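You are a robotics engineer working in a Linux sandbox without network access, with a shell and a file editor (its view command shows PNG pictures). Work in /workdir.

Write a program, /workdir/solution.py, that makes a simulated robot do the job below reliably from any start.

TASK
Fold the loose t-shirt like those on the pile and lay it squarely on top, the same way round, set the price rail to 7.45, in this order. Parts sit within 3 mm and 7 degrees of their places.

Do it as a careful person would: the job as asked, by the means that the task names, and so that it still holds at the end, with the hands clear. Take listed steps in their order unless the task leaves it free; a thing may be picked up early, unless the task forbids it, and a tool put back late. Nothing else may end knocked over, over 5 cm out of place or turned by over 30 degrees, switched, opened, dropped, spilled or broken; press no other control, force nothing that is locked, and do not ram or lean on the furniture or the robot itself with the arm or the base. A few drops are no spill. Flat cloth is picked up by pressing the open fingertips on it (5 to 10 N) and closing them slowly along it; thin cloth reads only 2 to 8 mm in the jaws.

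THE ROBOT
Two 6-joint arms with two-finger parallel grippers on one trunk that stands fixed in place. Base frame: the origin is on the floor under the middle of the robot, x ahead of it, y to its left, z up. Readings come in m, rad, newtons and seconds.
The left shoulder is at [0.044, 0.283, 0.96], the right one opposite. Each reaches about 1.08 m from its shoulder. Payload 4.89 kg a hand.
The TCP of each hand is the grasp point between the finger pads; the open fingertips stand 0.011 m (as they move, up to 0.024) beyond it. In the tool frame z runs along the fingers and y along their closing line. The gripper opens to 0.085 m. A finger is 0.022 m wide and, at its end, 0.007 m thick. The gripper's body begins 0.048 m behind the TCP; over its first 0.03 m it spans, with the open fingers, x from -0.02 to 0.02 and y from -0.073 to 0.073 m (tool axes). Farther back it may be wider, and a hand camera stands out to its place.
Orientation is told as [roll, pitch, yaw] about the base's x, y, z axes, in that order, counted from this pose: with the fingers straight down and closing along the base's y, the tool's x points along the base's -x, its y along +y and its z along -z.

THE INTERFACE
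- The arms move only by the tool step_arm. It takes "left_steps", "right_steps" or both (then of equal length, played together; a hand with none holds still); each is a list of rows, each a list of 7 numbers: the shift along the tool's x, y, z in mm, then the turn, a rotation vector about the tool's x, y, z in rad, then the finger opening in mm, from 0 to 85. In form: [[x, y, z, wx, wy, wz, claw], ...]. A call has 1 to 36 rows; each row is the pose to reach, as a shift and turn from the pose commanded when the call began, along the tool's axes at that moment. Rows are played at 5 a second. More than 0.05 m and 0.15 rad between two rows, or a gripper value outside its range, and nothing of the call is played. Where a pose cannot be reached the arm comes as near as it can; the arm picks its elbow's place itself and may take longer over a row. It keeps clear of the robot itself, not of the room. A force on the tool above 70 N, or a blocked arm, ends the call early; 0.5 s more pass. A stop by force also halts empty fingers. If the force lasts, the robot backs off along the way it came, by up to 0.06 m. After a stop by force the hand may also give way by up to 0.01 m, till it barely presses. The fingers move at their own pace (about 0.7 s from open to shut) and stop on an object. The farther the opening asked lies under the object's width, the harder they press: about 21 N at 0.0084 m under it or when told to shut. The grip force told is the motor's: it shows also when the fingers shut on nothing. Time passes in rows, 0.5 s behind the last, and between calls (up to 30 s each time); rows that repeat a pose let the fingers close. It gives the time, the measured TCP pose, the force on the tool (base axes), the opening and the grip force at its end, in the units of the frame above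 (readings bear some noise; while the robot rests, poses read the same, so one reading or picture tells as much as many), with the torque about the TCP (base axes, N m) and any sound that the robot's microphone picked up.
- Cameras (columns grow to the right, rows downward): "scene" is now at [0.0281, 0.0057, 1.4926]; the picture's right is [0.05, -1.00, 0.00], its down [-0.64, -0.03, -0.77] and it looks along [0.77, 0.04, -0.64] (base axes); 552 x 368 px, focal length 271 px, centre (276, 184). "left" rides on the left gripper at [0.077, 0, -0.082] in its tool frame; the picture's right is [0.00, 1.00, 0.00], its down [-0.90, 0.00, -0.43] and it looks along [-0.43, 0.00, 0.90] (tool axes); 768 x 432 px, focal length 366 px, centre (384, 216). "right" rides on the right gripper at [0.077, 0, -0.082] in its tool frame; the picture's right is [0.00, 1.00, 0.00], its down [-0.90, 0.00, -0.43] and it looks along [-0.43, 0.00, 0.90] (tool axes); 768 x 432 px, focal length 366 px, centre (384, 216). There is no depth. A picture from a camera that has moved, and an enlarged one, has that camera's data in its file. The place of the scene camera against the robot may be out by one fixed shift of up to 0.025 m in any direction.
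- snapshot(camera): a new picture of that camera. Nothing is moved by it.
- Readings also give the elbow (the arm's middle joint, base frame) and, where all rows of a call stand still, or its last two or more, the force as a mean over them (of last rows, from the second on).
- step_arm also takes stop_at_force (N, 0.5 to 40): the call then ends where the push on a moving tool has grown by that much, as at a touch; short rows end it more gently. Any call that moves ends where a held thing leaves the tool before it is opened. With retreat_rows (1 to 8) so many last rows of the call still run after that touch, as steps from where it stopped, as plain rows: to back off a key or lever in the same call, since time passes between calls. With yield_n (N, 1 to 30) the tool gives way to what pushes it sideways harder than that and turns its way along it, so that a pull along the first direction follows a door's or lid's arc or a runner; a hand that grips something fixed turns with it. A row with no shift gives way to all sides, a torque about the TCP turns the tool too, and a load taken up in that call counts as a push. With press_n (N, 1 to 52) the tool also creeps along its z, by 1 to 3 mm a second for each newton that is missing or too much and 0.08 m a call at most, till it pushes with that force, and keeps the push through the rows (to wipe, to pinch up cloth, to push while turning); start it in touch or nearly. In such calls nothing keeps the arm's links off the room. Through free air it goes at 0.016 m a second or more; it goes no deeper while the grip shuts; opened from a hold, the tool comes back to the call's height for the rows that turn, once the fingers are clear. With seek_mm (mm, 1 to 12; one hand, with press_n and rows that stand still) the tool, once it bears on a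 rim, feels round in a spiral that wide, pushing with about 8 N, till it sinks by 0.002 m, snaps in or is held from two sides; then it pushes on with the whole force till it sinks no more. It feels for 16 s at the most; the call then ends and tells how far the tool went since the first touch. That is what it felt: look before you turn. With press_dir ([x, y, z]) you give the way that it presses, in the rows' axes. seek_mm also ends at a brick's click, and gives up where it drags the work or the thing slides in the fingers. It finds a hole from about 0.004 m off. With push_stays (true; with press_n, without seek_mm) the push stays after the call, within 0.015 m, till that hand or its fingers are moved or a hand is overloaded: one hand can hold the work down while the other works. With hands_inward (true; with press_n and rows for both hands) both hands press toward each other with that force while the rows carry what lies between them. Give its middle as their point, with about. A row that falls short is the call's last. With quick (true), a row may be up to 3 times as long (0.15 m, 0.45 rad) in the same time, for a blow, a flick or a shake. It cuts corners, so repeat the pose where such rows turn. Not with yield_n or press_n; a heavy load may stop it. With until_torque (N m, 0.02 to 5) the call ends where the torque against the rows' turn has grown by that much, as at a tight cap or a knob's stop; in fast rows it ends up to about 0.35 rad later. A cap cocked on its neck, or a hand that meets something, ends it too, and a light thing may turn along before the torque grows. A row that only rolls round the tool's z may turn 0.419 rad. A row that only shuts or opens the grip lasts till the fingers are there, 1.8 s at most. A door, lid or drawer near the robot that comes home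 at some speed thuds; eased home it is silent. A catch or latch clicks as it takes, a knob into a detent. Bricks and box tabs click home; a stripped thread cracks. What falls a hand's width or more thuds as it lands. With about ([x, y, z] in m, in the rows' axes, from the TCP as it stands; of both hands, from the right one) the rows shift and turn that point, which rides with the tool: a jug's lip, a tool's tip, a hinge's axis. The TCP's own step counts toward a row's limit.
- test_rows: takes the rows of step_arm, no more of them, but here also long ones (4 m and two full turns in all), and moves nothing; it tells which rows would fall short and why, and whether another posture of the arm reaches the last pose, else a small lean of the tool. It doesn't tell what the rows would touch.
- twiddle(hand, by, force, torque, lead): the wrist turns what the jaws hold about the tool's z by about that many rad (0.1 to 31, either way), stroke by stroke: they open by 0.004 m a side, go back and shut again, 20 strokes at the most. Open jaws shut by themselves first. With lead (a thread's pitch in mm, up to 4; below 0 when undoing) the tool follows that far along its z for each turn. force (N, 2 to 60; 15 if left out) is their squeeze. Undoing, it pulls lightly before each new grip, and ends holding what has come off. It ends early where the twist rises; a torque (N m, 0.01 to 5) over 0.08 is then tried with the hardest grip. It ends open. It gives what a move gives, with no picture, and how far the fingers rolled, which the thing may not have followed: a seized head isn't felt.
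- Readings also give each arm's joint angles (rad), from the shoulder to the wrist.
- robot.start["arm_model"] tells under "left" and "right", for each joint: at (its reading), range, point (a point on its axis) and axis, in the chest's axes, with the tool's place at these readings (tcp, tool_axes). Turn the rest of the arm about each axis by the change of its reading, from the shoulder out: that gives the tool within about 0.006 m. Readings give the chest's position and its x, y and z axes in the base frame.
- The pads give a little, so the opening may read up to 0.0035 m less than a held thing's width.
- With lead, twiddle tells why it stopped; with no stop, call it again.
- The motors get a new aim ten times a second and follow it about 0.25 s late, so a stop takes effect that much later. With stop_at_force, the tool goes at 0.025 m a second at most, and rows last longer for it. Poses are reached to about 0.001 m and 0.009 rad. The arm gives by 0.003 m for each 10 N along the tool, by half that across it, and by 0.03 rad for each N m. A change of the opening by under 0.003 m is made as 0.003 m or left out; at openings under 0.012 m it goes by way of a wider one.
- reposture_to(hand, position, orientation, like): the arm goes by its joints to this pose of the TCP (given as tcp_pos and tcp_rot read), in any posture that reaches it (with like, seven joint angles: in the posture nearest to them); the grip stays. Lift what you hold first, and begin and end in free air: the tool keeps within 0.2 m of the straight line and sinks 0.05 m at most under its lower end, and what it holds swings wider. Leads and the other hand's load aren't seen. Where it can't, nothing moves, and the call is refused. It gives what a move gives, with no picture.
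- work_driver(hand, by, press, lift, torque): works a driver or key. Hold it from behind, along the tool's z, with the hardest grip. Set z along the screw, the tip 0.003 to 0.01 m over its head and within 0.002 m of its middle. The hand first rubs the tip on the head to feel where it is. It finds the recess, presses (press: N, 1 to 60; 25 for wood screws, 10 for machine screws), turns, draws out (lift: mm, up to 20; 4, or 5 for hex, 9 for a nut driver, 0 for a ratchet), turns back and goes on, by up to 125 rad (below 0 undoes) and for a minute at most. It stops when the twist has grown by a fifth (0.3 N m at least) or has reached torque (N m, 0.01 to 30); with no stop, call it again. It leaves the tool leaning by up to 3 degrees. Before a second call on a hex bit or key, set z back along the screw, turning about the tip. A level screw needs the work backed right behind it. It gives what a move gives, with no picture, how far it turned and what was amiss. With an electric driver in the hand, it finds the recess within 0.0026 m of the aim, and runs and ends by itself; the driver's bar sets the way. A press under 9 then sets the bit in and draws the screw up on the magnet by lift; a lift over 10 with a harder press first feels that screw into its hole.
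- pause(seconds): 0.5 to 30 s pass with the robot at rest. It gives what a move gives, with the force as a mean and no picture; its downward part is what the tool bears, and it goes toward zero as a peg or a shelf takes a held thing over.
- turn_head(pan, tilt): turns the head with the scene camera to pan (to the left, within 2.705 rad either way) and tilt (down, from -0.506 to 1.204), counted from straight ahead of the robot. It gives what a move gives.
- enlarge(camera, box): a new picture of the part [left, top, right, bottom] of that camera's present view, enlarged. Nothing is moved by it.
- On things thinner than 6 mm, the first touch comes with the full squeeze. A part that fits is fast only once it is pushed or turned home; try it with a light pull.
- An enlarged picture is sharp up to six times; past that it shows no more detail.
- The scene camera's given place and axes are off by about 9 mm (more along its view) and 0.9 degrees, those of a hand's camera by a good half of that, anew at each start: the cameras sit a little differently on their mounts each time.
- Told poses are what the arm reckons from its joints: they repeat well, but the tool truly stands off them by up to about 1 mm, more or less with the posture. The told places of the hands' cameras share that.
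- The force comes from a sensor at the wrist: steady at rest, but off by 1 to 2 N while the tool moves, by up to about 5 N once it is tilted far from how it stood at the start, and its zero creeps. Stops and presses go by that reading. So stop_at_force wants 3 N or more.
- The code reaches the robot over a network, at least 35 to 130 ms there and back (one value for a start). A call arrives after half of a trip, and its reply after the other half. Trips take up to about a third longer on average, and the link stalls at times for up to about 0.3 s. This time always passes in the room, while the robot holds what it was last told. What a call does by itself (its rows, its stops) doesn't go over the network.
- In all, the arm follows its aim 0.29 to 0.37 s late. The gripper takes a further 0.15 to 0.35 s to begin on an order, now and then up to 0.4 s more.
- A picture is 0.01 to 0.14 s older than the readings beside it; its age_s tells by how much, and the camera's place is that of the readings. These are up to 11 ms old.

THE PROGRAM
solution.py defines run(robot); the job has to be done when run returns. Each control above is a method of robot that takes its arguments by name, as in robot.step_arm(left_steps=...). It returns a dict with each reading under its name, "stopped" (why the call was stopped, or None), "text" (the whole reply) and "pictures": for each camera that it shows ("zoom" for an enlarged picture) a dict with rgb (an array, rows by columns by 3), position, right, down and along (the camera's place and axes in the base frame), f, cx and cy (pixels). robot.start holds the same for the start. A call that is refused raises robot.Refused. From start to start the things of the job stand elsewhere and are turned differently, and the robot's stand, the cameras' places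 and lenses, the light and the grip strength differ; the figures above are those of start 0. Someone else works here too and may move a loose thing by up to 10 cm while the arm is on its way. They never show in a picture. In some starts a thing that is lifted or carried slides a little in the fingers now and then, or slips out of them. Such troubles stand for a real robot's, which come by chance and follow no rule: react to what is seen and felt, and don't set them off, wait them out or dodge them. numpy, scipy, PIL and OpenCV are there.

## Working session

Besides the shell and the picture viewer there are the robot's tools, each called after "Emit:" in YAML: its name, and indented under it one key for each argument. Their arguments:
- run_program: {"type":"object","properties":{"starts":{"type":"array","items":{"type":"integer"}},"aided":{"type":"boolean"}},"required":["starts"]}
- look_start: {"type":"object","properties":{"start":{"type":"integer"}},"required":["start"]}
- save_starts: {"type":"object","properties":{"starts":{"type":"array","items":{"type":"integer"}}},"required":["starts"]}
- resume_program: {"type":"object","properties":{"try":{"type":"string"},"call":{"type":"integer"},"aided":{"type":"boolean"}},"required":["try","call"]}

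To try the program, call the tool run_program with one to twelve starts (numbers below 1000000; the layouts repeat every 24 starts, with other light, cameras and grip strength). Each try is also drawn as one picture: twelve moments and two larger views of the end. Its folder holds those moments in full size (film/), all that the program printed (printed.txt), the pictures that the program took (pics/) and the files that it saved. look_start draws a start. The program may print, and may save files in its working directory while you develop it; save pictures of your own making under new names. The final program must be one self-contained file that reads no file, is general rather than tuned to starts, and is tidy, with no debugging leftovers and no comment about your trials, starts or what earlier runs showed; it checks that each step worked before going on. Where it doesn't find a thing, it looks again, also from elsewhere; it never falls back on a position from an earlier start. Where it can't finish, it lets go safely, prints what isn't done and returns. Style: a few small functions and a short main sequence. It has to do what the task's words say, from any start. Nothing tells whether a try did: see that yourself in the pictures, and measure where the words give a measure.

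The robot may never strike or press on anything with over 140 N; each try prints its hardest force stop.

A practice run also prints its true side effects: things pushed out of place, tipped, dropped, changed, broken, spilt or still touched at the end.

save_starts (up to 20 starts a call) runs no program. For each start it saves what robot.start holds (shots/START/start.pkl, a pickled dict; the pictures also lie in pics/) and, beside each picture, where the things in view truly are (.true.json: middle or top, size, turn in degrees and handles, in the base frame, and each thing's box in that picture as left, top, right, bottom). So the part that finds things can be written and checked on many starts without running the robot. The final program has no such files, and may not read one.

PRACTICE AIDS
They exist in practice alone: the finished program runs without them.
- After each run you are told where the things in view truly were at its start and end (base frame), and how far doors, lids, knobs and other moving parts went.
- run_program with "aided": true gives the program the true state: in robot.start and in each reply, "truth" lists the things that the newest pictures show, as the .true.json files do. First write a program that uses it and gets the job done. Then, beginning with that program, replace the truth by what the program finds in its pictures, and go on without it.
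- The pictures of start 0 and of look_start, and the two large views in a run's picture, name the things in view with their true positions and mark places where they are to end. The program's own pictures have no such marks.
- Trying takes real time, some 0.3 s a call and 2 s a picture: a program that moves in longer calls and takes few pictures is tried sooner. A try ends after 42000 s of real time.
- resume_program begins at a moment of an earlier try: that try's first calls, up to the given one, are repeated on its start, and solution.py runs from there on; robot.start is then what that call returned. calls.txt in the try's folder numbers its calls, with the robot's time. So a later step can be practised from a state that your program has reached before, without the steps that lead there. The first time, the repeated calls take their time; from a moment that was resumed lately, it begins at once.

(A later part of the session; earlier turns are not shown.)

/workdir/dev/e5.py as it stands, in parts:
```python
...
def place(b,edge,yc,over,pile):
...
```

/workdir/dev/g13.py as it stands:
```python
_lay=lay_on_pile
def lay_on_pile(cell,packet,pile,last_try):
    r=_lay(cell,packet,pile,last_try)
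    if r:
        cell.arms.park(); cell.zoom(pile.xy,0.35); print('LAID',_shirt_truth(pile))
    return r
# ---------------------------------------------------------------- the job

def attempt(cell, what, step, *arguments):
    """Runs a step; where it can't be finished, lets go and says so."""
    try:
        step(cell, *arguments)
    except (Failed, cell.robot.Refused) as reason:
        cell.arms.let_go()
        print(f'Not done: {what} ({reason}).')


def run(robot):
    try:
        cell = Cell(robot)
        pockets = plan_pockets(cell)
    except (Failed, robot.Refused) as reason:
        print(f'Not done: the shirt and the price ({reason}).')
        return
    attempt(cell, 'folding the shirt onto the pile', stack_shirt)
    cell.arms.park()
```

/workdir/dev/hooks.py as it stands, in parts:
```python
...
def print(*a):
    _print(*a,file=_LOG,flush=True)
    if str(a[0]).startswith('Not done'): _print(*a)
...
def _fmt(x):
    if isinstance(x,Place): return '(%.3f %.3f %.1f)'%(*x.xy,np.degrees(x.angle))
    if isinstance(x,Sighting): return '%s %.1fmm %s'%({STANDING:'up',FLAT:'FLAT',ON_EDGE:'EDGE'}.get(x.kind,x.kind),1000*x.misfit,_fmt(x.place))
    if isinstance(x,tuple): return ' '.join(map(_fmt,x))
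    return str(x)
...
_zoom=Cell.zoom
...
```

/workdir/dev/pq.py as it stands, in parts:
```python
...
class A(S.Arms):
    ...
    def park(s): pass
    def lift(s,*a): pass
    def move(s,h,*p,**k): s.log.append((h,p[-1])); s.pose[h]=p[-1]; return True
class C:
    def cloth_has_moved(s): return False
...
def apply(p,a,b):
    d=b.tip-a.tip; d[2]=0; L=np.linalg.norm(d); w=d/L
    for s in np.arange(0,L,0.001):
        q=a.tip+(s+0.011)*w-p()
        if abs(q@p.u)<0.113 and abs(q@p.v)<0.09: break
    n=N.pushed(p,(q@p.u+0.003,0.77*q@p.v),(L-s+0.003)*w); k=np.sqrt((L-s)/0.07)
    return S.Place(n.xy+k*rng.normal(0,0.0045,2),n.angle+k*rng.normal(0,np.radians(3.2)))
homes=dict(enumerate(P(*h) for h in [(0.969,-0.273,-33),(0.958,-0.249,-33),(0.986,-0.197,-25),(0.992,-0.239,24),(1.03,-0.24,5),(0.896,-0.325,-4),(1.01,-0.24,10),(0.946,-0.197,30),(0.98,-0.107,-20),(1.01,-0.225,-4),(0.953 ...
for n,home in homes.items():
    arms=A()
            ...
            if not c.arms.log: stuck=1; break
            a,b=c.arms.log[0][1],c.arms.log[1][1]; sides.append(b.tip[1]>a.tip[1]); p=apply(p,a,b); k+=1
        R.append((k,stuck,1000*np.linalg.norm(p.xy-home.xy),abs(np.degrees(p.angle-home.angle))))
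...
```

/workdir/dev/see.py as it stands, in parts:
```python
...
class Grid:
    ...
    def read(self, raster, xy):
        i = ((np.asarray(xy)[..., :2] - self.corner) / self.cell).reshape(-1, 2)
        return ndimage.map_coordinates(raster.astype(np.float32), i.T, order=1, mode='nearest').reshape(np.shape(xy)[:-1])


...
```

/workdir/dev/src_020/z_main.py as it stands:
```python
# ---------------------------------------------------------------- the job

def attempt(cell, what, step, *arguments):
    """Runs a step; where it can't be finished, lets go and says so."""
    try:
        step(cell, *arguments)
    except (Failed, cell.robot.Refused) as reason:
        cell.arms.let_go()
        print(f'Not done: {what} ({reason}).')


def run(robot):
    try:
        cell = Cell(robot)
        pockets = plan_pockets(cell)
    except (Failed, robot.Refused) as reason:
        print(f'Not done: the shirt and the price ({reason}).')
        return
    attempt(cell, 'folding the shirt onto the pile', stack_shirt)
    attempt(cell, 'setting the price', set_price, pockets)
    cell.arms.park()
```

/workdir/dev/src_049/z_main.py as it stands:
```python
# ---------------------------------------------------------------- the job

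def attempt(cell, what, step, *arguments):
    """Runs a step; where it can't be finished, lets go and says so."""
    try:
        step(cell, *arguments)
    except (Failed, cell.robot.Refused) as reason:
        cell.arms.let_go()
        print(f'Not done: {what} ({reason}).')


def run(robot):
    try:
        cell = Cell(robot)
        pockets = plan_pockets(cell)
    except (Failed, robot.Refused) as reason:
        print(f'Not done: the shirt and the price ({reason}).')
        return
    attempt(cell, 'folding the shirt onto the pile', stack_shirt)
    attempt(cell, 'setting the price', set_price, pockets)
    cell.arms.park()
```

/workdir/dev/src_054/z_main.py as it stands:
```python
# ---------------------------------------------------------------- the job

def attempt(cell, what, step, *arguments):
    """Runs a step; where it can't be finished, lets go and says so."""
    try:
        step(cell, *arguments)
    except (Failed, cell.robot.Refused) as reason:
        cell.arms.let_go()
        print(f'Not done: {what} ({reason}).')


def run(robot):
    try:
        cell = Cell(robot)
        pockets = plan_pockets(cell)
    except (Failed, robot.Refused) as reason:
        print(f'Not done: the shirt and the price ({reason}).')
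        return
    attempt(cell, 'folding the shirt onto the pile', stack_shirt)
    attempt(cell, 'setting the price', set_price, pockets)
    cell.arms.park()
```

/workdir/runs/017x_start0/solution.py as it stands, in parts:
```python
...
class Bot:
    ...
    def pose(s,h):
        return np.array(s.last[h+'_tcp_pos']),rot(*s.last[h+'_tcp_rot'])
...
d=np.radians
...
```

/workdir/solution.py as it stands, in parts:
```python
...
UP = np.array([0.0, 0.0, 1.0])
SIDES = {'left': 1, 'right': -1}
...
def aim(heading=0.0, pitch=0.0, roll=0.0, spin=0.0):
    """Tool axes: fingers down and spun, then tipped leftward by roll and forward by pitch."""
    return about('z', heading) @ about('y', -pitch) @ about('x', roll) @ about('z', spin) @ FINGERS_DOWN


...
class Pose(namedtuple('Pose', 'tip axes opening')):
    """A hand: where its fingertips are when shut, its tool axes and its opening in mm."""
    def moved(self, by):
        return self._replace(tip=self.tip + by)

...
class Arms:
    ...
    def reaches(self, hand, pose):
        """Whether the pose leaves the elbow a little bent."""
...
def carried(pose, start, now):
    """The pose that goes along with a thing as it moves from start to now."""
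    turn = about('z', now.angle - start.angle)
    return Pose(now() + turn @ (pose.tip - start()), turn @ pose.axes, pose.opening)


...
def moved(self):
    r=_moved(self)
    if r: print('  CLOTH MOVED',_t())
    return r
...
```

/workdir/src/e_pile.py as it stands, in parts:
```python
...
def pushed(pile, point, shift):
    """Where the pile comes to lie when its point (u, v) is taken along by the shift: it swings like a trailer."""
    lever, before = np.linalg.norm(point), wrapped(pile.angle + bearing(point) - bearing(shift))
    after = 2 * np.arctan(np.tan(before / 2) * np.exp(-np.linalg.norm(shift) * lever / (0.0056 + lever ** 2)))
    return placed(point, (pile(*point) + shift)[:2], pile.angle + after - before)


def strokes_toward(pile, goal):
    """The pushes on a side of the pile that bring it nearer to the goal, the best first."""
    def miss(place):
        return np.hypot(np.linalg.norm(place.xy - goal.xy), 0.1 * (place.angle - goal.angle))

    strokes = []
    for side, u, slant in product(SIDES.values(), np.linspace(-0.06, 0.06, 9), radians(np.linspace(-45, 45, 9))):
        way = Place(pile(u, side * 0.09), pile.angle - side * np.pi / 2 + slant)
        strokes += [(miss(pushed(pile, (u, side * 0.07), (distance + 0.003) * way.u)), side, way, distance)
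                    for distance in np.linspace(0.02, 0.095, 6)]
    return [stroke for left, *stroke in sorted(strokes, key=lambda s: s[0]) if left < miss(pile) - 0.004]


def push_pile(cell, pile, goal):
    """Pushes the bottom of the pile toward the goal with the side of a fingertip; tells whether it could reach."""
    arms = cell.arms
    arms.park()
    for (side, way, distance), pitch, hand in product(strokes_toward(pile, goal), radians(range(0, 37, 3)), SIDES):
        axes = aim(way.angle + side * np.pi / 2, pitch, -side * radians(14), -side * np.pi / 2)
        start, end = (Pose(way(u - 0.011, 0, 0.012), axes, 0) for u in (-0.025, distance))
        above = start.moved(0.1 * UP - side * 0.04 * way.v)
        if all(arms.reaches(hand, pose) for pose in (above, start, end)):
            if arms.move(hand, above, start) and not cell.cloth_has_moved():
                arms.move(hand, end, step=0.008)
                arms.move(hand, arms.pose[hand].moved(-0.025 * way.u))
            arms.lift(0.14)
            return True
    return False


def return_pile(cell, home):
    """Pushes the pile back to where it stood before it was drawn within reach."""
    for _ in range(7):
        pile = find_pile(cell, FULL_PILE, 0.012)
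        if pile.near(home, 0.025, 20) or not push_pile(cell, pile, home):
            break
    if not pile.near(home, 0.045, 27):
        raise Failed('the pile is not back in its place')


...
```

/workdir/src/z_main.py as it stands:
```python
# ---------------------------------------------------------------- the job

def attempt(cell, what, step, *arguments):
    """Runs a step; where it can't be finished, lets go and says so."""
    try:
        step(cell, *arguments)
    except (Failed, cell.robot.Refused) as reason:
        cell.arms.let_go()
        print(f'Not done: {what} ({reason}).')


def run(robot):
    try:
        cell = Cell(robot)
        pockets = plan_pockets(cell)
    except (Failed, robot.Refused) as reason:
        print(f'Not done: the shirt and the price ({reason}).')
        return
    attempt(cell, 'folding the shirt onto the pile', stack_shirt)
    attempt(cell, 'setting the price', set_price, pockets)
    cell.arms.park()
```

```bash
cd /workdir && cat src/f_tiles.py; cat dev/hooks.py
```

```text
# ---------------------------------------------------------------- the price tiles

PRICE = {'green': 'pound sign', 'red': '7', 'black': 'point', 'blue': '4', 'purple': '5'}
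# The ways a tile can rest, each as its size along u, between the jaws and upward.
STANDING, FLAT, ON_EDGE = (0.030, 0.015, 0.052), (0.052, 0.030, 0.015), (0.052, 0.015, 0.030)
TILE_SHAPES = {size: block(*size[:2], 0, size[2]) for size in (STANDING, FLAT, ON_EDGE)}
ASKEW = (0.045, 0.028, 0.04)
TILE_ANGLES = radians([0, 45, 90, 135])
CLEARLY_SEEN, LOOK_HEIGHT, CARRY_STEP, TILE_GRIP = 0.002, 0.11, 0.014, 6
CARRY_HEIGHT = 0.13  # a tile that has slid down to the fingertips still clears those in the rail


def find_tile(cell, colour, views, shapes=TILE_SHAPES, worst=0.004):
    """How and where the tile rests, as two views agree; one alone can't tell a standing tile from a lying one."""
    earlier, agreed = [], []
    for view in views:
        now = cell.sightings(view, colour, shapes, TILE_ANGLES, worst)
        agreed += [a._replace(misfit=(a.misfit + b.misfit) / 2 + np.linalg.norm(a.place.xy - b.place.xy) / 5)
                   for a in now for b in earlier if a.kind == b.kind]
        agreed += [a._replace(misfit=a.misfit + 0.005) for a in now if a.kind == STANDING]
        earlier += now
        if any(tile.misfit < CLEARLY_SEEN for tile in agreed):
            break
    return min((tile for tile in agreed if tile.misfit < worst + 0.003), key=lambda tile: tile.misfit, default=None)


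def grip_height(size):
    return max(size[2] - 0.019, 0.003)


def over(hand, place, height, opening, spin=0.0):
    """A hand above a tile's place, its jaws closing along v."""
    outward = bearing(place.xy - ARM_BASE[hand])
    return Pose(place(0, 0, height), aim(outward + wrapped(place.angle + spin - outward, np.pi)), opening)


def home_in(cell, colour, tile):
    """The tile as the right hand's camera sees it from right above, or None if it is no longer there."""
    poses = [over('right', tile.place, LOOK_HEIGHT, 60, spin) for spin in (0, np.pi / 2)]
    place = cell.find(map(cell.look_from, poses), colour, TILE_SHAPES[tile.kind], [tile.place.angle], CLEARLY_SEEN)
    return tile._replace(place=place) if place and np.linalg.norm(place.xy - tile.place.xy) < 0.012 else None


def holds_tile(arms, hand):
    return arms.width(hand) > TILE_GRIP + 4


def take_tile(arms, hand, grip, width):
    """Comes down along the fingers to the grip, or until they touch, shuts them and lifts the tile."""
    grip = grip.opened(min(85, 1000 * width + 15))
    back = -grip.axes[:, 2]
    arms.move(hand, grip.moved((LOOK_HEIGHT - grip.tip[2]) * back), grip.moved(max(0.03, 0.06 - grip.tip[2]) * back))
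    arms.move(hand, grip, step=0.005, stop_at_force=5)
    arms.move(hand, *[arms.pose[hand].opened(opening) for opening in (grip.opening - 10, *[TILE_GRIP] * 4)])
    arms.lift(CARRY_HEIGHT, [hand])
    return holds_tile(arms, hand)


def pick_tile(arms, hand, tile):
    return take_tile(arms, hand, over(hand, tile.place, grip_height(tile.kind), 0), tile.kind[1])


def set_down(arms, hand, pose, rim=0.0):
    """Carries the held tile over the pose and lowers it, slowly from the rim on, until it stands on something."""
    pose = pose.opened(TILE_GRIP)
    arms.lift(CARRY_HEIGHT, [hand])
    for height in (CARRY_HEIGHT - pose.tip[2], rim + 0.016):
        if not (arms.move(hand, pose.moved(height * UP), step=CARRY_STEP) and holds_tile(arms, hand)):
            return
    arms.move(hand, pose.moved(-0.006 * UP), step=0.003, stop_at_force=4)


def put_aside(arms, hand, tile, spot):
    set_down(arms, hand, over(hand, Place(spot, radians(-60)), grip_height(tile.kind), 0))


def move_tile(arms, hand, tile, spot):
    gripped = pick_tile(arms, hand, tile)
    if gripped:
        put_aside(arms, hand, tile, spot)
    return gripped


def clear_tiles(cell, pile):
    """Stands the tiles that are in the way of the shirt or the pile aside."""
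    arms = cell.arms

    def aside(x, y):
        return (y < -0.06) & ((x < min(pile.xy[0], 0.95) - 0.18) | (y < pile.xy[1] - 0.16))

    def within_reach(hand):
        return np.linalg.norm(RASTER[..., :2] - ARM_BASE[hand], axis=-1) < 0.87

    def in_the_way(colour, views):
        tile = find_tile(cell, colour, views)
        return tile if tile and not aside(*tile.place.xy) else None

    first_views = list(cell.survey())
    for colour in [colour for colour in PRICE if in_the_way(colour, first_views)]:
        for _ in range(5):
            tile = in_the_way(colour, cell.survey())
            if not tile:
                break
            if arms.reaches('right', over('right', tile.place, CARRY_HEIGHT, 0)):
                hand, allowed = 'right', aside(RASTER[..., 0] + 0.01, RASTER[..., 1] + 0.01)
            else:
                hand, allowed = 'left', within_reach('left') & (RASTER[..., 1] < 0)
            spot = cell.free_spot(allowed & within_reach('right'), (cell.near_edge + 0.11, tile.place.xy[1]), 0.045)
            tile = home_in(cell, colour, tile) if hand == 'right' else tile
            if tile:
                move_tile(arms, hand, tile, spot)
            arms.let_go([hand])


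def toward_top(cell, colour, tile):
    """The place of a fallen tile with u pointing to its top: figures are printed high on the face, the point low."""
    view = cell.look_from(over('right', tile.place, LOOK_HEIGHT, 60, np.pi / 2))
    along = np.arange(-0.021, 0.0215, 0.001)
    strip = np.array([[(u, v, tile.kind[2] / 2) for u in along] for v in np.arange(-0.011, 0.012, 0.001)])
    printed_ahead = np.sum(view.sample(view.shade, tile.place.points(strip)) @ along) > 0
    return Place(tile.place.xy, tile.place.angle + np.pi * (printed_ahead == (colour == 'black')))


def stand_up(cell, colour, tile, spot):
    """Takes a fallen tile, the hand leaning over its top, and tips it upright at the spot; tells if it was gripped."""
    arms, lying = cell.arms, toward_top(cell, colour, tile)
    grip = touching(lying(0.008, 0, 0.002), aim(lying.angle, radians(-30)), 1000 * tile.kind[1])
    twisted = abs(wrapped(lying.angle - bearing(lying.xy - ARM_BASE['right']))) > radians(150)
    if twisted or not arms.reaches('right', grip.moved(-LOOK_HEIGHT * grip.axes[:, 2])):
        return move_tile(arms, 'right', tile, spot)
    if not take_tile(arms, 'right', grip, tile.kind[1]):
        return False
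    set_down(arms, 'right', Pose(spot + (0.026 + (grip.tip - lying()) @ lying.u) * UP, aim(0, radians(60)), 0))
    freed = arms.pose['right'].opened(1000 * tile.kind[1] + 15)
    arms.move('right', freed, freed, freed, freed.moved(-0.04 * freed.axes[:, 2]))
    return True


def fish_out(cell, colour, spot):
    """Grips a tile that lies askew or hemmed in across its outline, either way, and lays it on the spot."""
    arms = cell.arms
    tile = find_tile(cell, colour, cell.survey(), {ASKEW: block(*ASKEW[:2], 0.01, ASKEW[2])}, 0.007)
    for turn in (0, 1) if tile else ():
        view = cell.look_from(Pose(tile.place() + [0.04, 0, LOOK_HEIGHT + 0.02], aim(), 60))
        for pixels in blobs(view.painted(colour), 3, 600):
            middle, sides, degrees = cv2.minAreaRect(view.points(pixels, 0.025)[:, :2].astype(np.float32))
            across = (np.argmin(sides) + turn) % 2
            grip = over('right', Place(middle, radians(degrees + 90 * (1 - across))), 0.004, 0)
            if np.linalg.norm(middle - tile.place.xy) < 0.03 and take_tile(arms, 'right', grip, sides[across]):
                return set_down(arms, 'right', over('right', Place(spot, 0), 0.004, 0), 0.04)


# ---------------------------------------------------------------- the price rail

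RAIL_HEIGHT, POCKET_FLOOR, POCKET_PITCH = 0.026, 0.013, 0.038
RAIL, SEATED = block(0.2, 0.052, 0, RAIL_HEIGHT), block(0.030, 0.015, RAIL_HEIGHT, POCKET_FLOOR + 0.052)


def see_rail(cell, views):
    """The rail, with u running to the robot's right, or None."""
    return cell.find(views, 'wood', RAIL, [-np.pi / 2], 0.003)


def find_rail(cell):
    rail = see_rail(cell, cell.survey())
    if not rail:
        raise Failed('the price rail was not found')
    return rail


def on_rail(rail, place):
    return abs((place() - rail()) @ rail.u) < 0.1 and abs((place() - rail()) @ rail.v) < 0.026


def plan_pockets(cell):
    """Each tile's u on the rail, so that the price reads from the rail's lettered front."""
    rail = find_rail(cell)
    view = cell.overlook(rail.xy, 0.5)
    face = np.array([[(u, -0.026, h) for u in np.arange(-0.065, 0.065, 0.001)] for h in (0.009, 0.012, 0.015)])
    shade = view.sample(view.shade, rail.points(face))
    faces_robot = np.median(abs(shade - ndimage.gaussian_filter1d(shade, 5))) > 0.025
    return {colour: (pocket - 2) * POCKET_PITCH * (1 if faces_robot else -1) for pocket, colour in enumerate(PRICE)}


def seat_tile(cell, rail, u):
    """Looks at the rail from close by and stands the held tile in the pocket at u; tells whether it went in."""
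    arms = cell.arms
    for _ in range(3):
        poses = [Pose(rail(0, 0.035, height), aim(rail.angle + np.pi / 2), TILE_GRIP) for height in (0.13, 0.25)]
        arms.move('right', poses[0], step=CARRY_STEP)
        expected, rail = rail, holds_tile(arms, 'right') and see_rail(cell, map(cell.look_from, poses))
        if not rail:
            return False
        if rail.near(expected, 0.02, 10):
            break
    home = over('right', Place(rail(u), rail.angle), POCKET_FLOOR + grip_height(STANDING), 0)
    set_down(arms, 'right', home, RAIL_HEIGHT - POCKET_FLOOR)
    for feeling in ({}, {'seek_mm': 4}):
        if 0.006 < arms.pose['right'].tip[2] - home.tip[2] < 0.02 and holds_tile(arms, 'right'):
            arms.play([{'right': arms.pose['right']}] * 5, press_n=5, **feeling)
    return arms.pose['right'].tip[2] - home.tip[2] <= 0.006 and holds_tile(arms, 'right')


def place_tile(cell, colour, u):
    """One go at getting a tile into its pocket; one that can't go straight in is put on the table for the next go."""
    arms, rail = cell.arms, find_rail(cell)
    spot = cell.free_spot(RASTER[..., 0] < cell.near_edge + 0.09, (cell.near_edge + 0.07, 0), 0.08)
    tile = find_tile(cell, colour, cell.survey())
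    tile = tile and not on_rail(rail, tile.place) and home_in(cell, colour, tile)
    standing = tile and tile.kind == STANDING
    gripped = tile and (pick_tile(arms, 'right', tile) if standing else stand_up(cell, colour, tile, spot))
    if not gripped:
        fish_out(cell, colour, spot)
    elif standing and not seat_tile(cell, rail, u) and holds_tile(arms, 'right'):
        put_aside(arms, 'right', tile, spot)
    arms.let_go(['right'])


def unseated(cell, pockets):
    """The tiles that are not seen standing in their pockets."""
    rail = find_rail(cell)
    view = cell.overlook(rail.xy, 0.4)
    rail = see_rail(cell, [view]) or rail
    return [colour for colour, u in pockets.items() if not any(
        tile.place.near(Place(rail(u), rail.angle), 0.006, 30)
        for tile in cell.sightings(view, colour, {colour: SEATED}, [rail.angle], 0.004))]


def set_price(cell, pockets):
    """Stands each tile in its pocket, and has further goes at those that are not then seen there."""
    missing = list(pockets)
    for _ in range(8):
        for colour in missing:
            place_tile(cell, colour, pockets[colour])
        missing = unseated(cell, pockets)
        if not missing:
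            return
    raise Failed('these tiles are not in their pockets: ' + ', '.join(PRICE[c] for c in missing))


_LOG=open('log.txt','w')
_print=print
def print(*a):
    _print(*a,file=_LOG,flush=True)
    if str(a[0]).startswith('Not done'): _print(*a)
np.set_printoptions(precision=3,suppress=True,linewidth=200)
import pickle as _pk, time as _time
_CELL=[None]
def _t(): return 't=%.0f'%_CELL[0].arms.reply['t']
def _fmt(x):
    if isinstance(x,Place): return '(%.3f %.3f %.1f)'%(*x.xy,np.degrees(x.angle))
    if isinstance(x,Sighting): return '%s %.1fmm %s'%({STANDING:'up',FLAT:'FLAT',ON_EDGE:'EDGE'}.get(x.kind,x.kind),1000*x.misfit,_fmt(x.place))
    if isinstance(x,tuple): return ' '.join(map(_fmt,x))
    return str(x)
_play=Arms.play
def play(self,rows,**o):
    ok=_play(self,rows,**o)
    if not ok and 'stop_at_force' not in o:
        print('  NOT ARRIVED t=%.0f'%self.reply['t'],(self.reply['stopped'] or '')[:70],o,*['%s want %s got %s'%(h,g.tip,self.measured(h).tip) for h,g in rows[-1].items()])
    return ok
Arms.play=play
_feel=Cell.feel_table
def feel(self):
    _CELL[0]=self; _feel(self); _pk.dump(self.errors,open('errors.pkl','wb'))
    _pk.dump((self.near_edge,self.right_edge,self.arms.table,self.overview.picture),open('cell.pkl','wb'))
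Cell.feel_table=feel
_zoom=Cell.zoom
_TRUTH={}
def zoom(self,xy,span=0.8):
    _en=self.robot.enlarge
    class R:
        def __getattr__(s,k): return getattr(rob,k)
        def enlarge(s,**k):
            r=rob.enlarge(**k); t=r.get('truth') or []
            if isinstance(t,dict): t=t.get('things') or sum([v['things'] if isinstance(v,dict) else v for v in t.values()],[])
            for x in t: _TRUTH[x['name']]=x
            return r
    rob=self.robot; self.robot=R()
    try: return _zoom(self,xy,span)
    finally: self.robot=rob
Cell.zoom=zoom
_moved=Cell.cloth_has_moved
def moved(self):
    r=_moved(self)
    if r: print('  CLOTH MOVED',_t())
    return r
Cell.cloth_has_moved=moved
def _shirt_truth(P=None):
    s=_TRUTH.get('yellow t-shirt')
    if not s: return ''
    c=np.array(s['corners'])[:,:2]; e=[c[1]-c[0],c[2]-c[1]]
    if P is None: return ''
    L=lambda p:((np.array(p)[...,:2]-P.xy)@np.array([P.u[:2],P.v[:2]]).T*1000).round().astype(int).tolist()
    return '\n      true corners %s own %s neck %s z %.3f top %.3f'%(L(c),L(s['own_corners']),L(s['neck']),s['neck'][2]-0.74,s['top_z']-0.74)
def _log(name,extra=None):
    f=globals()[name]
    def g(*a,**k):
        r=f(*a,**k); print(name,*[x for x in a if isinstance(x,str)],'->',_fmt(r),_t(),extra(r,*a) if extra else ''); return r
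    globals()[name]=g
def _sh(r,cell,*a):
    if r.kind=='packet': _zoom(cell,r.place.xy,0.4)
    return _shirt_truth(r.place) if r.kind in('packet','strip') else ''
_log('find_shirt',_sh); _log('find_crease',lambda r,*a:_shirt_truth(r)); _log('draw_pile'); _log('lay_on_pile'); _log('sticks_out',lambda *a:'rss %d'%(__import__('resource').getrusage(0).ru_maxrss/1024))
def _pl(r,cell,*a):
    if a: _zoom(cell,r.xy,0.35); return _shirt_truth(r)
    return ''
_log('find_pile',_pl)
_log('holds_cloth',lambda r,arms,*a:'%.1f %.1f apart %.4f'%(arms.width('left'),arms.width('right'),np.linalg.norm(arms.pose['left'].tip-arms.pose['right'].tip)/2))
_log('home_in'); _log('fish_out'); _log('toward_top'); _log('unseated',lambda *a:'rss %d'%(__import__('resource').getrusage(0).ru_maxrss/1024))
_log('seat_tile',lambda r,cell,*a:'foot %.4f w %.1f'%(cell.arms.pose['right'].tip[2]-0.033,cell.arms.width('right')))
_sd=set_down
def set_down(arms,hand,pose,rim=0.0):
    _sd(arms,hand,pose,rim); print('   set_down',hand,pose.tip,'short by %.4f'%(arms.pose[hand].tip[2]-pose.tip[2]),arms.reply[hand+'_contact_force'],'w %.1f'%arms.width(hand),(arms.reply['stopped'] or '')[17:60])
_tt=take_tile
def take_tile(arms,hand,grip,size):
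    r=_tt(arms,hand,grip,size)
    if not r: print('   TAKE FAILED',hand,grip.tip,arms.width(hand))
    return r
```

```bash
cd /workdir && cp -r src dev/src_061 && cat dev/ed.py && python3 - <<'EOF'
import re
p='src/e_pile.py'
s=open(p).read()
a=s.index('def strokes_toward'); b=s.index('def return_pile')
new='''def strokes_toward(pile, goal):
    """The pushes that bring the pile nearer to the goal, the best first: side, u, shift and where it comes to lie."""
    def miss(place):
        return np.hypot(np.linalg.norm(place.xy - goal.xy), 0.1 * (place.angle - goal.angle))

    strokes = []
    for side, u, slant in product(SIDES.values(), np.linspace(-0.06, 0.06, 9), radians(np.linspace(-40, 40, 9))):
        way = -side * np.cos(slant) * pile.v + np.sin(slant) * pile.u
        strokes += [(side, u, distance * way, pushed(pile, (u, side * 0.07), (distance + 0.003) * way))
                    for distance in np.linspace(0.02, 0.095, 6)]
    return sorted((s for s in strokes if miss(s[-1]) < miss(pile) - 0.004), key=lambda s: miss(s[-1]))


def push_pile(cell, pile, goal):
    """Pushes the bottom of the pile toward the goal with the side of a fingertip; tells whether it could reach."""
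    arms = cell.arms
    arms.park()
    for (side, u, shift, there), pitch, hand in product(strokes_toward(pile, goal), radians(range(0, 37, 3)), SIDES):
        touch = Pose(pile(u, side * 0.101, 0.012), aim(pile.angle, pitch, -side * radians(14), -side * np.pi / 2), 0)
        start, end = touch.moved(side * 0.025 * pile.v), carried(touch, pile, there)._replace(tip=touch.tip + shift)
        above = start.moved(0.1 * UP - 0.04 * pile.u)
        if all(arms.reaches(hand, pose) for pose in (above, start, end)):
            if arms.move(hand, above, start) and not cell.cloth_has_moved():
                arms.move(hand, touch, end, step=0.008)
                arms.move(hand, arms.pose[hand].moved(side * 0.025 * there.v))
            arms.lift(0.14)
            return True
    return False


'''
open(p,'w').write(s[:a]+new+s[b:])
q=open('dev/pq.py').read()
q=q.replace("s.log.append((h,p[-1]))","s.log.append((h,p[-1],p[0]))").replace("a,b=c.arms.log[0][1],c.arms.log[1][1];","a,b=c.arms.log[1][2],c.arms.log[1][1]; a=a.moved(-0.004*(b.tip-a.tip)/np.linalg.norm(b.tip-a.tip));")
q=q.replace("q=a.tip+(s+0.011)*w-p()","q=a.tip+s*w-p(); q=q-np.sign(q@p.v)*0.011*p.v")
open('dev/pq2.py','w').write(q)
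EOF
bash dev/build.sh && awk 'length>120' solution.py && time python3 dev/pq2.py solution.py 40 20
```

```text
def sub(f,a,b):
    f='/workdir/'+f; s=open(f).read(); assert a in s,(f,a); open(f,'w').write(s.replace(a,b))
def between(f,a,b,new):
    f='/workdir/'+f; s=open(f).read(); i=s.index(a); j=s.index(b,i) if b else len(s); open(f,'w').write(s[:i]+new+s[j:])
0 [ 0.969 -0.273] -33.0 pushes 2.9 max 4 stuck 13 dist 21/51 ang 9/17 from right 5  0.14s/push
1 [ 0.958 -0.249] -33.0 pushes 2.4 max 4 stuck 4 dist 18/49 ang 12/20 from right 3  0.09s/push
2 [ 0.986 -0.197] -25.0 pushes 2.0 max 3 stuck 0 dist 10/22 ang 7/18 from right 1  0.06s/push
3 [ 0.992 -0.239] 24.0 pushes 2.0 max 2 stuck 0 dist 7/17 ang 4/9 from right 0  0.05s/push
4 [ 1.03 -0.24] 5.0 pushes 2.0 max 3 stuck 0 dist 11/22 ang 3/14 from right 0  0.05s/push
5 [ 0.896 -0.325] -4.0 pushes 2.0 max 2 stuck 0 dist 9/19 ang 4/11 from right 0  0.04s/push
6 [ 1.01 -0.24] 10.0 pushes 2.0 max 2 stuck 0 dist 8/22 ang 4/12 from right 0  0.05s/push
7 [ 0.946 -0.197] 30.0 pushes 1.0 max 1 stuck 0 dist 8/22 ang 4/14 from right 0  0.05s/push
8 [ 0.98  -0.107] -20.0 pushes 1.0 max 1 stuck 0 dist 10/24 ang 3/11 from right 0  0.05s/push
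9 [ 1.01  -0.225] -4.0 pushes 2.0 max 3 stuck 0 dist 11/23 ang 4/11 from right 0  0.04s/push
10 [ 0.953 -0.143] 23.0 pushes 1.0 max 1 stuck 0 dist 7/15 ang 2/7 from right 0  0.04s/push
11 [ 0.987 -0.204] -17.0 pushes 2.0 max 2 stuck 0 dist 10/21 ang 5/11 from right 0  0.05s/push
12 [ 0.974 -0.118] 10.0 pushes 1.0 max 1 stuck 0 dist 7/16 ang 3/8 from right 0  0.04s/push
13 [ 1.03 -0.1 ] -25.0 pushes 2.0 max 3 stuck 0 dist 11/22 ang 4/9 from right 40  0.04s/push
14 [ 1.04 -0.15] 25.0 pushes 2.0 max 2 stuck 0 dist 8/25 ang 2/9 from right 0  0.04s/push
real	1m6.728s
user	1m6.347s
sys	0m0.115s
```

```bash
cd /workdir && cat dev/src_061/[a-y]_*.py dev/src_061/z_main.py > dev/final_061.py && python3 dev/pq.py dev/final_061.py 40 20 | head -4; grep -h -i "pile\|folded" runs/055*/*/printed.txt 2>/dev/null | head; ls runs | tail -12
```

```text
0 [ 0.969 -0.273] -33.0 pushes 3.0 max 3 stuck 0 dist 7/18 ang 3/6 from right 0  0.04s/push
1 [ 0.958 -0.249] -33.0 pushes 2.4 max 3 stuck 0 dist 13/24 ang 5/12 from right 0  0.04s/push
2 [ 0.986 -0.197] -25.0 pushes 2.0 max 2 stuck 0 dist 8/19 ang 3/12 from right 0  0.04s/push
3 [ 0.992 -0.239] 24.0 pushes 2.0 max 2 stuck 0 dist 8/16 ang 4/9 from right 0  0.04s/push
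059_start1011
059_start2018
059_start2043
060_start2018
061_start2014
061_start2018
061_start2022
061_start2034
061_start2035
061_start2036
061_start2040
061_start2043
```

```bash
cd /workdir && sed -i 's/^for n,home in homes.items():/for n,home in list(homes.items())[:int(os.environ.get("H",99))]:/' dev/pq2.py && for v in "14 37" "14 46" "10 37" "10 46" "7 46"; do set -- $v; sed "s/-side \* radians(14)/-side * radians($1)/; s/range(0, 37, 3)/range(0, $2, 3)/" solution.py > /tmp/v_$1_$2.py; (H=3 python3 dev/pq2.py /tmp/v_$1_$2.py 40 20 > /tmp/v_$1_$2.txt) & done; wait; tail -n 3 /tmp/v_*.txt; nproc
```

```text
==> /tmp/v_10_37.txt <==
0 [ 0.969 -0.273] -33.0 pushes 2.9 max 4 stuck 9 dist 18/48 ang 8/19 from right 2  0.29s/push
1 [ 0.958 -0.249] -33.0 pushes 2.3 max 3 stuck 1 dist 16/34 ang 9/18 from right 1  0.12s/push
2 [ 0.986 -0.197] -25.0 pushes 2.0 max 3 stuck 0 dist 10/22 ang 7/18 from right 1  0.05s/push

==> /tmp/v_10_46.txt <==
0 [ 0.969 -0.273] -33.0 pushes 3.0 max 3 stuck 3 dist 11/43 ang 4/11 from right 0  0.17s/push
1 [ 0.958 -0.249] -33.0 pushes 2.4 max 3 stuck 0 dist 15/23 ang 6/14 from right 0  0.13s/push
2 [ 0.986 -0.197] -25.0 pushes 2.0 max 3 stuck 0 dist 10/19 ang 4/12 from right 1  0.12s/push

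==> /tmp/v_14_37.txt <==
0 [ 0.969 -0.273] -33.0 pushes 2.9 max 4 stuck 13 dist 21/51 ang 9/17 from right 5  0.35s/push
1 [ 0.958 -0.249] -33.0 pushes 2.4 max 4 stuck 4 dist 18/49 ang 12/20 from right 3  0.09s/push
2 [ 0.986 -0.197] -25.0 pushes 2.0 max 3 stuck 0 dist 10/22 ang 7/18 from right 1  0.06s/push

==> /tmp/v_14_46.txt <==
0 [ 0.969 -0.273] -33.0 pushes 3.0 max 3 stuck 2 dist 12/38 ang 6/14 from right 0  0.19s/push
1 [ 0.958 -0.249] -33.0 pushes 2.3 max 3 stuck 0 dist 15/24 ang 9/18 from right 0  0.13s/push
2 [ 0.986 -0.197] -25.0 pushes 2.0 max 3 stuck 0 dist 10/19 ang 4/12 from right 1  0.11s/push

==> /tmp/v_7_46.txt <==
0 [ 0.969 -0.273] -33.0 pushes 3.0 max 3 stuck 2 dist 11/43 ang 3/9 from right 0  0.15s/push
1 [ 0.958 -0.249] -33.0 pushes 2.4 max 3 stuck 0 dist 15/24 ang 5/14 from right 0  0.12s/push
2 [ 0.986 -0.197] -25.0 pushes 2.0 max 3 stuck 0 dist 9/19 ang 3/11 from right 1  0.12s/push
2
```

```bash
cd /workdir && sed -i 's/range(0, 37, 3)/range(0, 46, 3)/; s/-side \* radians(14)/-side * radians(13)/' src/e_pile.py && cat >> dev/g13.py <<'EOF'

EOF
python3 - <<'EOF'
s=open('/workdir/dev/g13.py').read()
if '_pp=' not in s:
    s='''_pp=push_pile
def push_pile(cell,pile,goal):
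    mv=cell.arms.move; L=[]
    def move(h,*p,**k):
        r=mv(h,*p,**k); L.append((h,p,r))
        if 'step' in k:
            a=p[0]; b=p[-1]; d=b.tip-a.tip; q=a.tip-pile()
            there=pushed(pile,(q@pile.u,np.sign(q@pile.v)*0.07),d*(1+0.003/np.linalg.norm(d)))
            print('  PUSH',h,'u %.3f v %.3f len %.3f slant %.0f pitch %.0f'%(q@pile.u,q@pile.v,np.linalg.norm(d),np.degrees(np.arcsin(d@pile.u/np.linalg.norm(d))),np.degrees(np.arctan2(a.axes[:,2]@pile.u,-a.axes[2,2]))),r,cell.arms.reply[h+'_contact_force'],'expect',_fmt(there),'goal',_fmt(goal))
            _zoom(cell,pile.xy,0.5)
        return r
    cell.arms.move=move
    try: return _pp(cell,pile,goal)
    finally: cell.arms.move=mv
'''+s
    open('/workdir/dev/g13.py','w').write(s)
EOF
bash dev/build.sh dev/g13.py && awk 'length>120' src/*.py
```

```text
(no output)
```

Emit:
run_program:
  starts: [2043,2034,2035,2036,2018,2040]
  aided: true

```text
start 2043: the program ran to its end; ended at 395 s after 190 calls; force stops 0; side effects: none; picture: runs/062_start2043/film.png
truly, at the start (base frame, m): yellow t-shirt middle [0.959, 0.345, 0.742], its own corners (two of the hem, then the upper outer ends) [[0.709, 0.207, 0.742], [0.749, 0.538, 0.742], [1.104, 0.582, 0.743], [1.043, 0.081, 0.743]], the middle of its top edge [1.161, 0.32, 0.742], 100% lying open; price rail middle [0.77, -0.16, 0.753], turned -90.0 degrees; green pound tile middle [0.691, -0.195, 0.766], turned 0.0 degrees; red seven tile middle [0.714, -0.028, 0.766], turned -56.0 degrees; black point tile middle [0.698, -0.274, 0.766], turned -115.0 degrees; blue four tile middle [0.707, -0.133, 0.766], turned -127.0 degrees; purple five tile middle [0.811, 0.099, 0.766], turned -137.0 degrees
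truly, at the end (base frame, m): yellow t-shirt middle [0.953, -0.093, 0.795], its own corners (two of the hem, then the upper outer ends) [[1.067, -0.067, 0.787], [1.015, -0.155, 0.791], [1.012, -0.124, 0.79], [0.999, -0.114, 0.799]], the middle of its top edge [1.067, -0.126, 0.783], 28% lying open; price rail middle [0.77, -0.16, 0.753], turned -90.0 degrees; green pound tile middle [0.691, -0.195, 0.766], turned 0.0 degrees; red seven tile middle [0.87, -0.275, 0.766], turned -60.0 degrees; black point tile middle [0.698, -0.274, 0.766], turned -115.0 degrees; blue four tile middle [0.707, -0.133, 0.766], turned -127.0 degrees; purple five tile middle [0.791, -0.314, 0.766], turned -60.0 degrees; blue seed tube middle [0.786, -0.75, 0.769], turned -90.0 degrees; dust blower middle [0.786, -0.816, 0.782], turned -90.0 degrees; soil tamper middle [0.853, -0.75, 0.775], turned -90.0 degrees; purple seed tube middle [0.719, -0.882, 0.769], turned -90.0 degrees; yellow seed tube middle [0.853, -0.816, 0.769], turned -90.0 degrees

start 2034: the program ran to its end; ended at 387 s after 195 calls; force stops 0; side effects: none; picture: runs/062_start2034/film.png
truly, at the start (base frame, m): yellow t-shirt middle [0.877, 0.276, 0.742], its own corners (two of the hem, then the upper outer ends) [[0.632, 0.13, 0.742], [0.661, 0.462, 0.742], [1.013, 0.518, 0.743], [0.97, 0.015, 0.743]], the middle of its top edge [1.079, 0.259, 0.742], 100% lying open; price rail middle [0.688, -0.239, 0.753], turned -82.0 degrees; green pound tile middle [0.615, -0.188, 0.766], turned 96.0 degrees; red seven tile middle [0.658, 0.014, 0.766], turned 24.0 degrees; black point tile middle [0.62, -0.302, 0.766], turned -112.0 degrees; blue four tile middle [0.731, -0.015, 0.766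], turned -138.0 degrees; purple five tile middle [0.768, -0.471, 0.766], turned 59.0 degrees
truly, at the end (base frame, m): yellow t-shirt middle [0.952, -0.255, 0.796], its own corners (two of the hem, then the upper outer ends) [[1.054, -0.243, 0.789], [1.004, -0.324, 0.787], [0.983, -0.279, 0.79], [1.009, -0.284, 0.8]], the middle of its top edge [1.06, -0.31, 0.783], 29% lying open; price rail middle [0.688, -0.239, 0.753], turned -82.0 degrees; green pound tile middle [0.615, -0.188, 0.766], turned 96.0 degrees; red seven tile middle [0.708, -0.072, 0.766], turned -60.0 degrees; black point tile middle [0.62, -0.302, 0.766], turned -112.0 degrees; blue four tile middle [0.751, -0.393, 0.766], turned 120.0 degrees; purple five tile middle [0.768, -0.471, 0.766], turned 59.0 degrees; blue seed tube middle [0.736, -0.85, 0.769], turned -90.0 degrees; soil tamper middle [0.803, -0.85, 0.775], turned -90.0 degrees

start 2035: the program ran to its end; ended at 437 s after 224 calls; force stops 0; side effects: none; picture: runs/062_start2035/film.png
truly, at the start (base frame, m): yellow t-shirt middle [0.963, 0.315, 0.742], its own corners (two of the hem, then the upper outer ends) [[0.711, 0.182, 0.742], [0.757, 0.512, 0.742], [1.111, 0.549, 0.743], [1.042, 0.049, 0.743]], the middle of its top edge [1.164, 0.287, 0.742], 100% lying open; price rail middle [0.762, -0.226, 0.753], turned -96.0 degrees; green pound tile middle [0.681, -0.163, 0.766], turned -146.0 degrees; red seven tile middle [0.732, 0.049, 0.766], turned -17.0 degrees; black point tile middle [0.721, -0.017, 0.766], turned -178.0 degrees; blue four tile middle [0.826, -0.391, 0.766], turned -132.0 degrees; purple five tile middle [0.782, -0.015, 0.766], turned 28.0 degrees; folded yellow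 t-shirt middle [0.986, -0.199, 0.771], turned -113.0 degrees
truly, at the end (base frame, m): yellow t-shirt middle [0.958, -0.185, 0.795], its own corners (two of the hem, then the upper outer ends) [[1.075, -0.165, 0.787], [1.026, -0.229, 0.791], [1.007, -0.207, 0.795], [1.014, -0.2, 0.8]], the middle of its top edge [1.067, -0.22, 0.783], 28% lying open; price rail middle [0.762, -0.226, 0.753], turned -96.0 degrees; green pound tile middle [0.681, -0.163, 0.766], turned -146.0 degrees; red seven tile middle [0.756, -0.073, 0.766], turned -60.0 degrees; black point tile middle [0.748, -0.381, 0.766], turned 120.0 degrees; blue four tile middle [0.826, -0.391, 0.766], turned -132.0 degrees; purple five tile middle [0.708, -0.1, 0.766], turned -60.0 degrees; blue seed tube middle [0.786, -0.8, 0.769], turned -90.0 degrees; dust blower middle [0.786, -0.866, 0.782], turned -90.0 degrees; soil tamper middle [0.853, -0.8, 0.775], turned -90.0 degrees

start 2036: the program ran to its end; ended at 358 s after 189 calls; force stops 0; side effects: none; picture: runs/062_start2036/film.png
truly, at the start (base frame, m): yellow t-shirt middle [0.871, 0.23, 0.742], its own corners (two of the hem, then the upper outer ends) [[0.637, 0.067, 0.742], [0.643, 0.4, 0.742], [0.99, 0.48, 0.743], [0.982, -0.024, 0.743]], the middle of its top edge [1.074, 0.226, 0.742], 100% lying open; price rail middle [0.652, -0.187, 0.753], turned -92.0 degrees; green pound tile middle [0.654, -0.446, 0.766], turned -9.0 degrees; red seven tile middle [0.654, -0.01, 0.766], turned 15.0 degrees; black point tile middle [0.747, -0.292, 0.766], turned -110.0 degrees; blue four tile middle [0.752, -0.365, 0.766], turned 170.0 degrees; purple five tile middle [0.678, -0.057, 0.766], turned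 -18.0 degrees
truly, at the end (base frame, m): yellow t-shirt middle [0.94, -0.225, 0.795], its own corners (two of the hem, then the upper outer ends) [[1.05, -0.205, 0.784], [0.99, -0.303, 0.792], [0.98, -0.268, 0.787], [0.973, -0.26, 0.799]], the middle of its top edge [1.031, -0.298, 0.783], 29% lying open; price rail middle [0.652, -0.187, 0.753], turned -92.0 degrees; green pound tile middle [0.654, -0.446, 0.766], turned -9.0 degrees; red seven tile middle [0.756, -0.114, 0.766], turned -60.0 degrees; black point tile middle [0.747, -0.292, 0.766], turned -110.0 degrees; blue four tile middle [0.752, -0.365, 0.766], turned 170.0 degrees; purple five tile middle [0.749, -0.176, 0.766], turned -60.0 degrees; blue seed tube middle [0.736, -0.85, 0.769], turned -90.0 degrees; soil tamper middle [0.803, -0.85, 0.775], turned -90.0 degrees

start 2018: the program ran to its end; ended at 335 s after 172 calls; force stops 0; side effects: none; picture: runs/062_start2018/film.png
truly, at the start (base frame, m): yellow t-shirt middle [0.891, 0.198, 0.742], its own corners (two of the hem, then the upper outer ends) [[0.657, 0.035, 0.742], [0.662, 0.368, 0.742], [1.01, 0.448, 0.743], [1.002, -0.057, 0.743]], the middle of its top edge [1.094, 0.194, 0.742], 100% lying open; price rail middle [0.715, -0.324, 0.753], turned -97.0 degrees; green pound tile middle [0.675, -0.054, 0.766], turned -147.0 degrees; red seven tile middle [0.695, -0.152, 0.766], turned 82.0 degrees; black point tile middle [0.653, -0.463, 0.766], turned 44.0 degrees; blue four tile middle [0.631, -0.044, 0.766], turned 72.0 degrees; purple five tile middle [0.649, -0.337, 0.766], turned -95.0 degrees
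truly, at the end (base frame, m): yellow t-shirt middle [0.984, -0.232, 0.795], its own corners (two of the hem, then the upper outer ends) [[1.073, -0.19, 0.788], [1.054, -0.273, 0.794], [1.041, -0.254, 0.796], [1.026, -0.252, 0.804]], the middle of its top edge [1.103, -0.245, 0.783], 29% lying open; price rail middle [0.715, -0.324, 0.753], turned -97.0 degrees; green pound tile middle [0.758, -0.1, 0.766], turned 120.0 degrees; red seven tile middle [0.695, -0.152, 0.766], turned 82.0 degrees; black point tile middle [0.653, -0.463, 0.766], turned 44.0 degrees; blue four tile middle [0.709, -0.095, 0.766], turned -60.0 degrees; purple five tile middle [0.649, -0.337, 0.766], turned -95.0 degrees; blue seed tube middle [0.736, -0.9, 0.769], turned -90.0 degrees

start 2040: the program ran to its end; ended at 287 s after 147 calls; force stops 0; side effects: none; picture: runs/062_start2040/film.png
truly, at the start (base frame, m): yellow t-shirt middle [0.864, 0.236, 0.742], its own corners (two of the hem, then the upper outer ends) [[0.639, 0.061, 0.742], [0.627, 0.394, 0.742], [0.97, 0.492, 0.743], [0.988, -0.012, 0.743]], the middle of its top edge [1.067, 0.243, 0.742], 100% lying open; price rail middle [0.727, -0.258, 0.753], turned -89.0 degrees; green pound tile middle [0.725, -0.429, 0.766], turned 48.0 degrees; red seven tile middle [0.65, -0.094, 0.766], turned -138.0 degrees; black point tile middle [0.646, -0.343, 0.766], turned -120.0 degrees; blue four tile middle [0.689, 0.025, 0.766], turned 173.0 degrees; purple five tile middle [0.644, -0.275, 0.766], turned 133.0 degrees; folded yellow t-shirt middle [0.948, -0.196, 0.771], turned -59.0 degrees; folded yellow t-shirt middle [0.944, -0.198, 0.75], turned -61.0 degrees
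truly, at the end (base frame, m): yellow t-shirt middle [0.953, -0.202, 0.798], its own corners (two of the hem, then the upper outer ends) [[0.974, -0.106, 0.789], [1.029, -0.186, 0.791], [1.005, -0.181, 0.799], [1.006, -0.176, 0.806]], the middle of its top edge [1.054, -0.154, 0.783], 29% lying open; price rail middle [0.727, -0.258, 0.753], turned -89.0 degrees; green pound tile middle [0.725, -0.429, 0.766], turned 48.0 degrees; red seven tile middle [0.65, -0.094, 0.766], turned -138.0 degrees; black point tile middle [0.646, -0.343, 0.766], turned -120.0 degrees; blue four tile middle [0.754, -0.071, 0.766], turned 120.0 degrees; purple five tile middle [0.644, -0.275, 0.766], turned 133.0 degrees; blue seed tube middle [0.736, -0.85, 0.769], turned -90.0 degrees; soil tamper middle [0.803, -0.85, 0.775], turned -90.0 degrees
```

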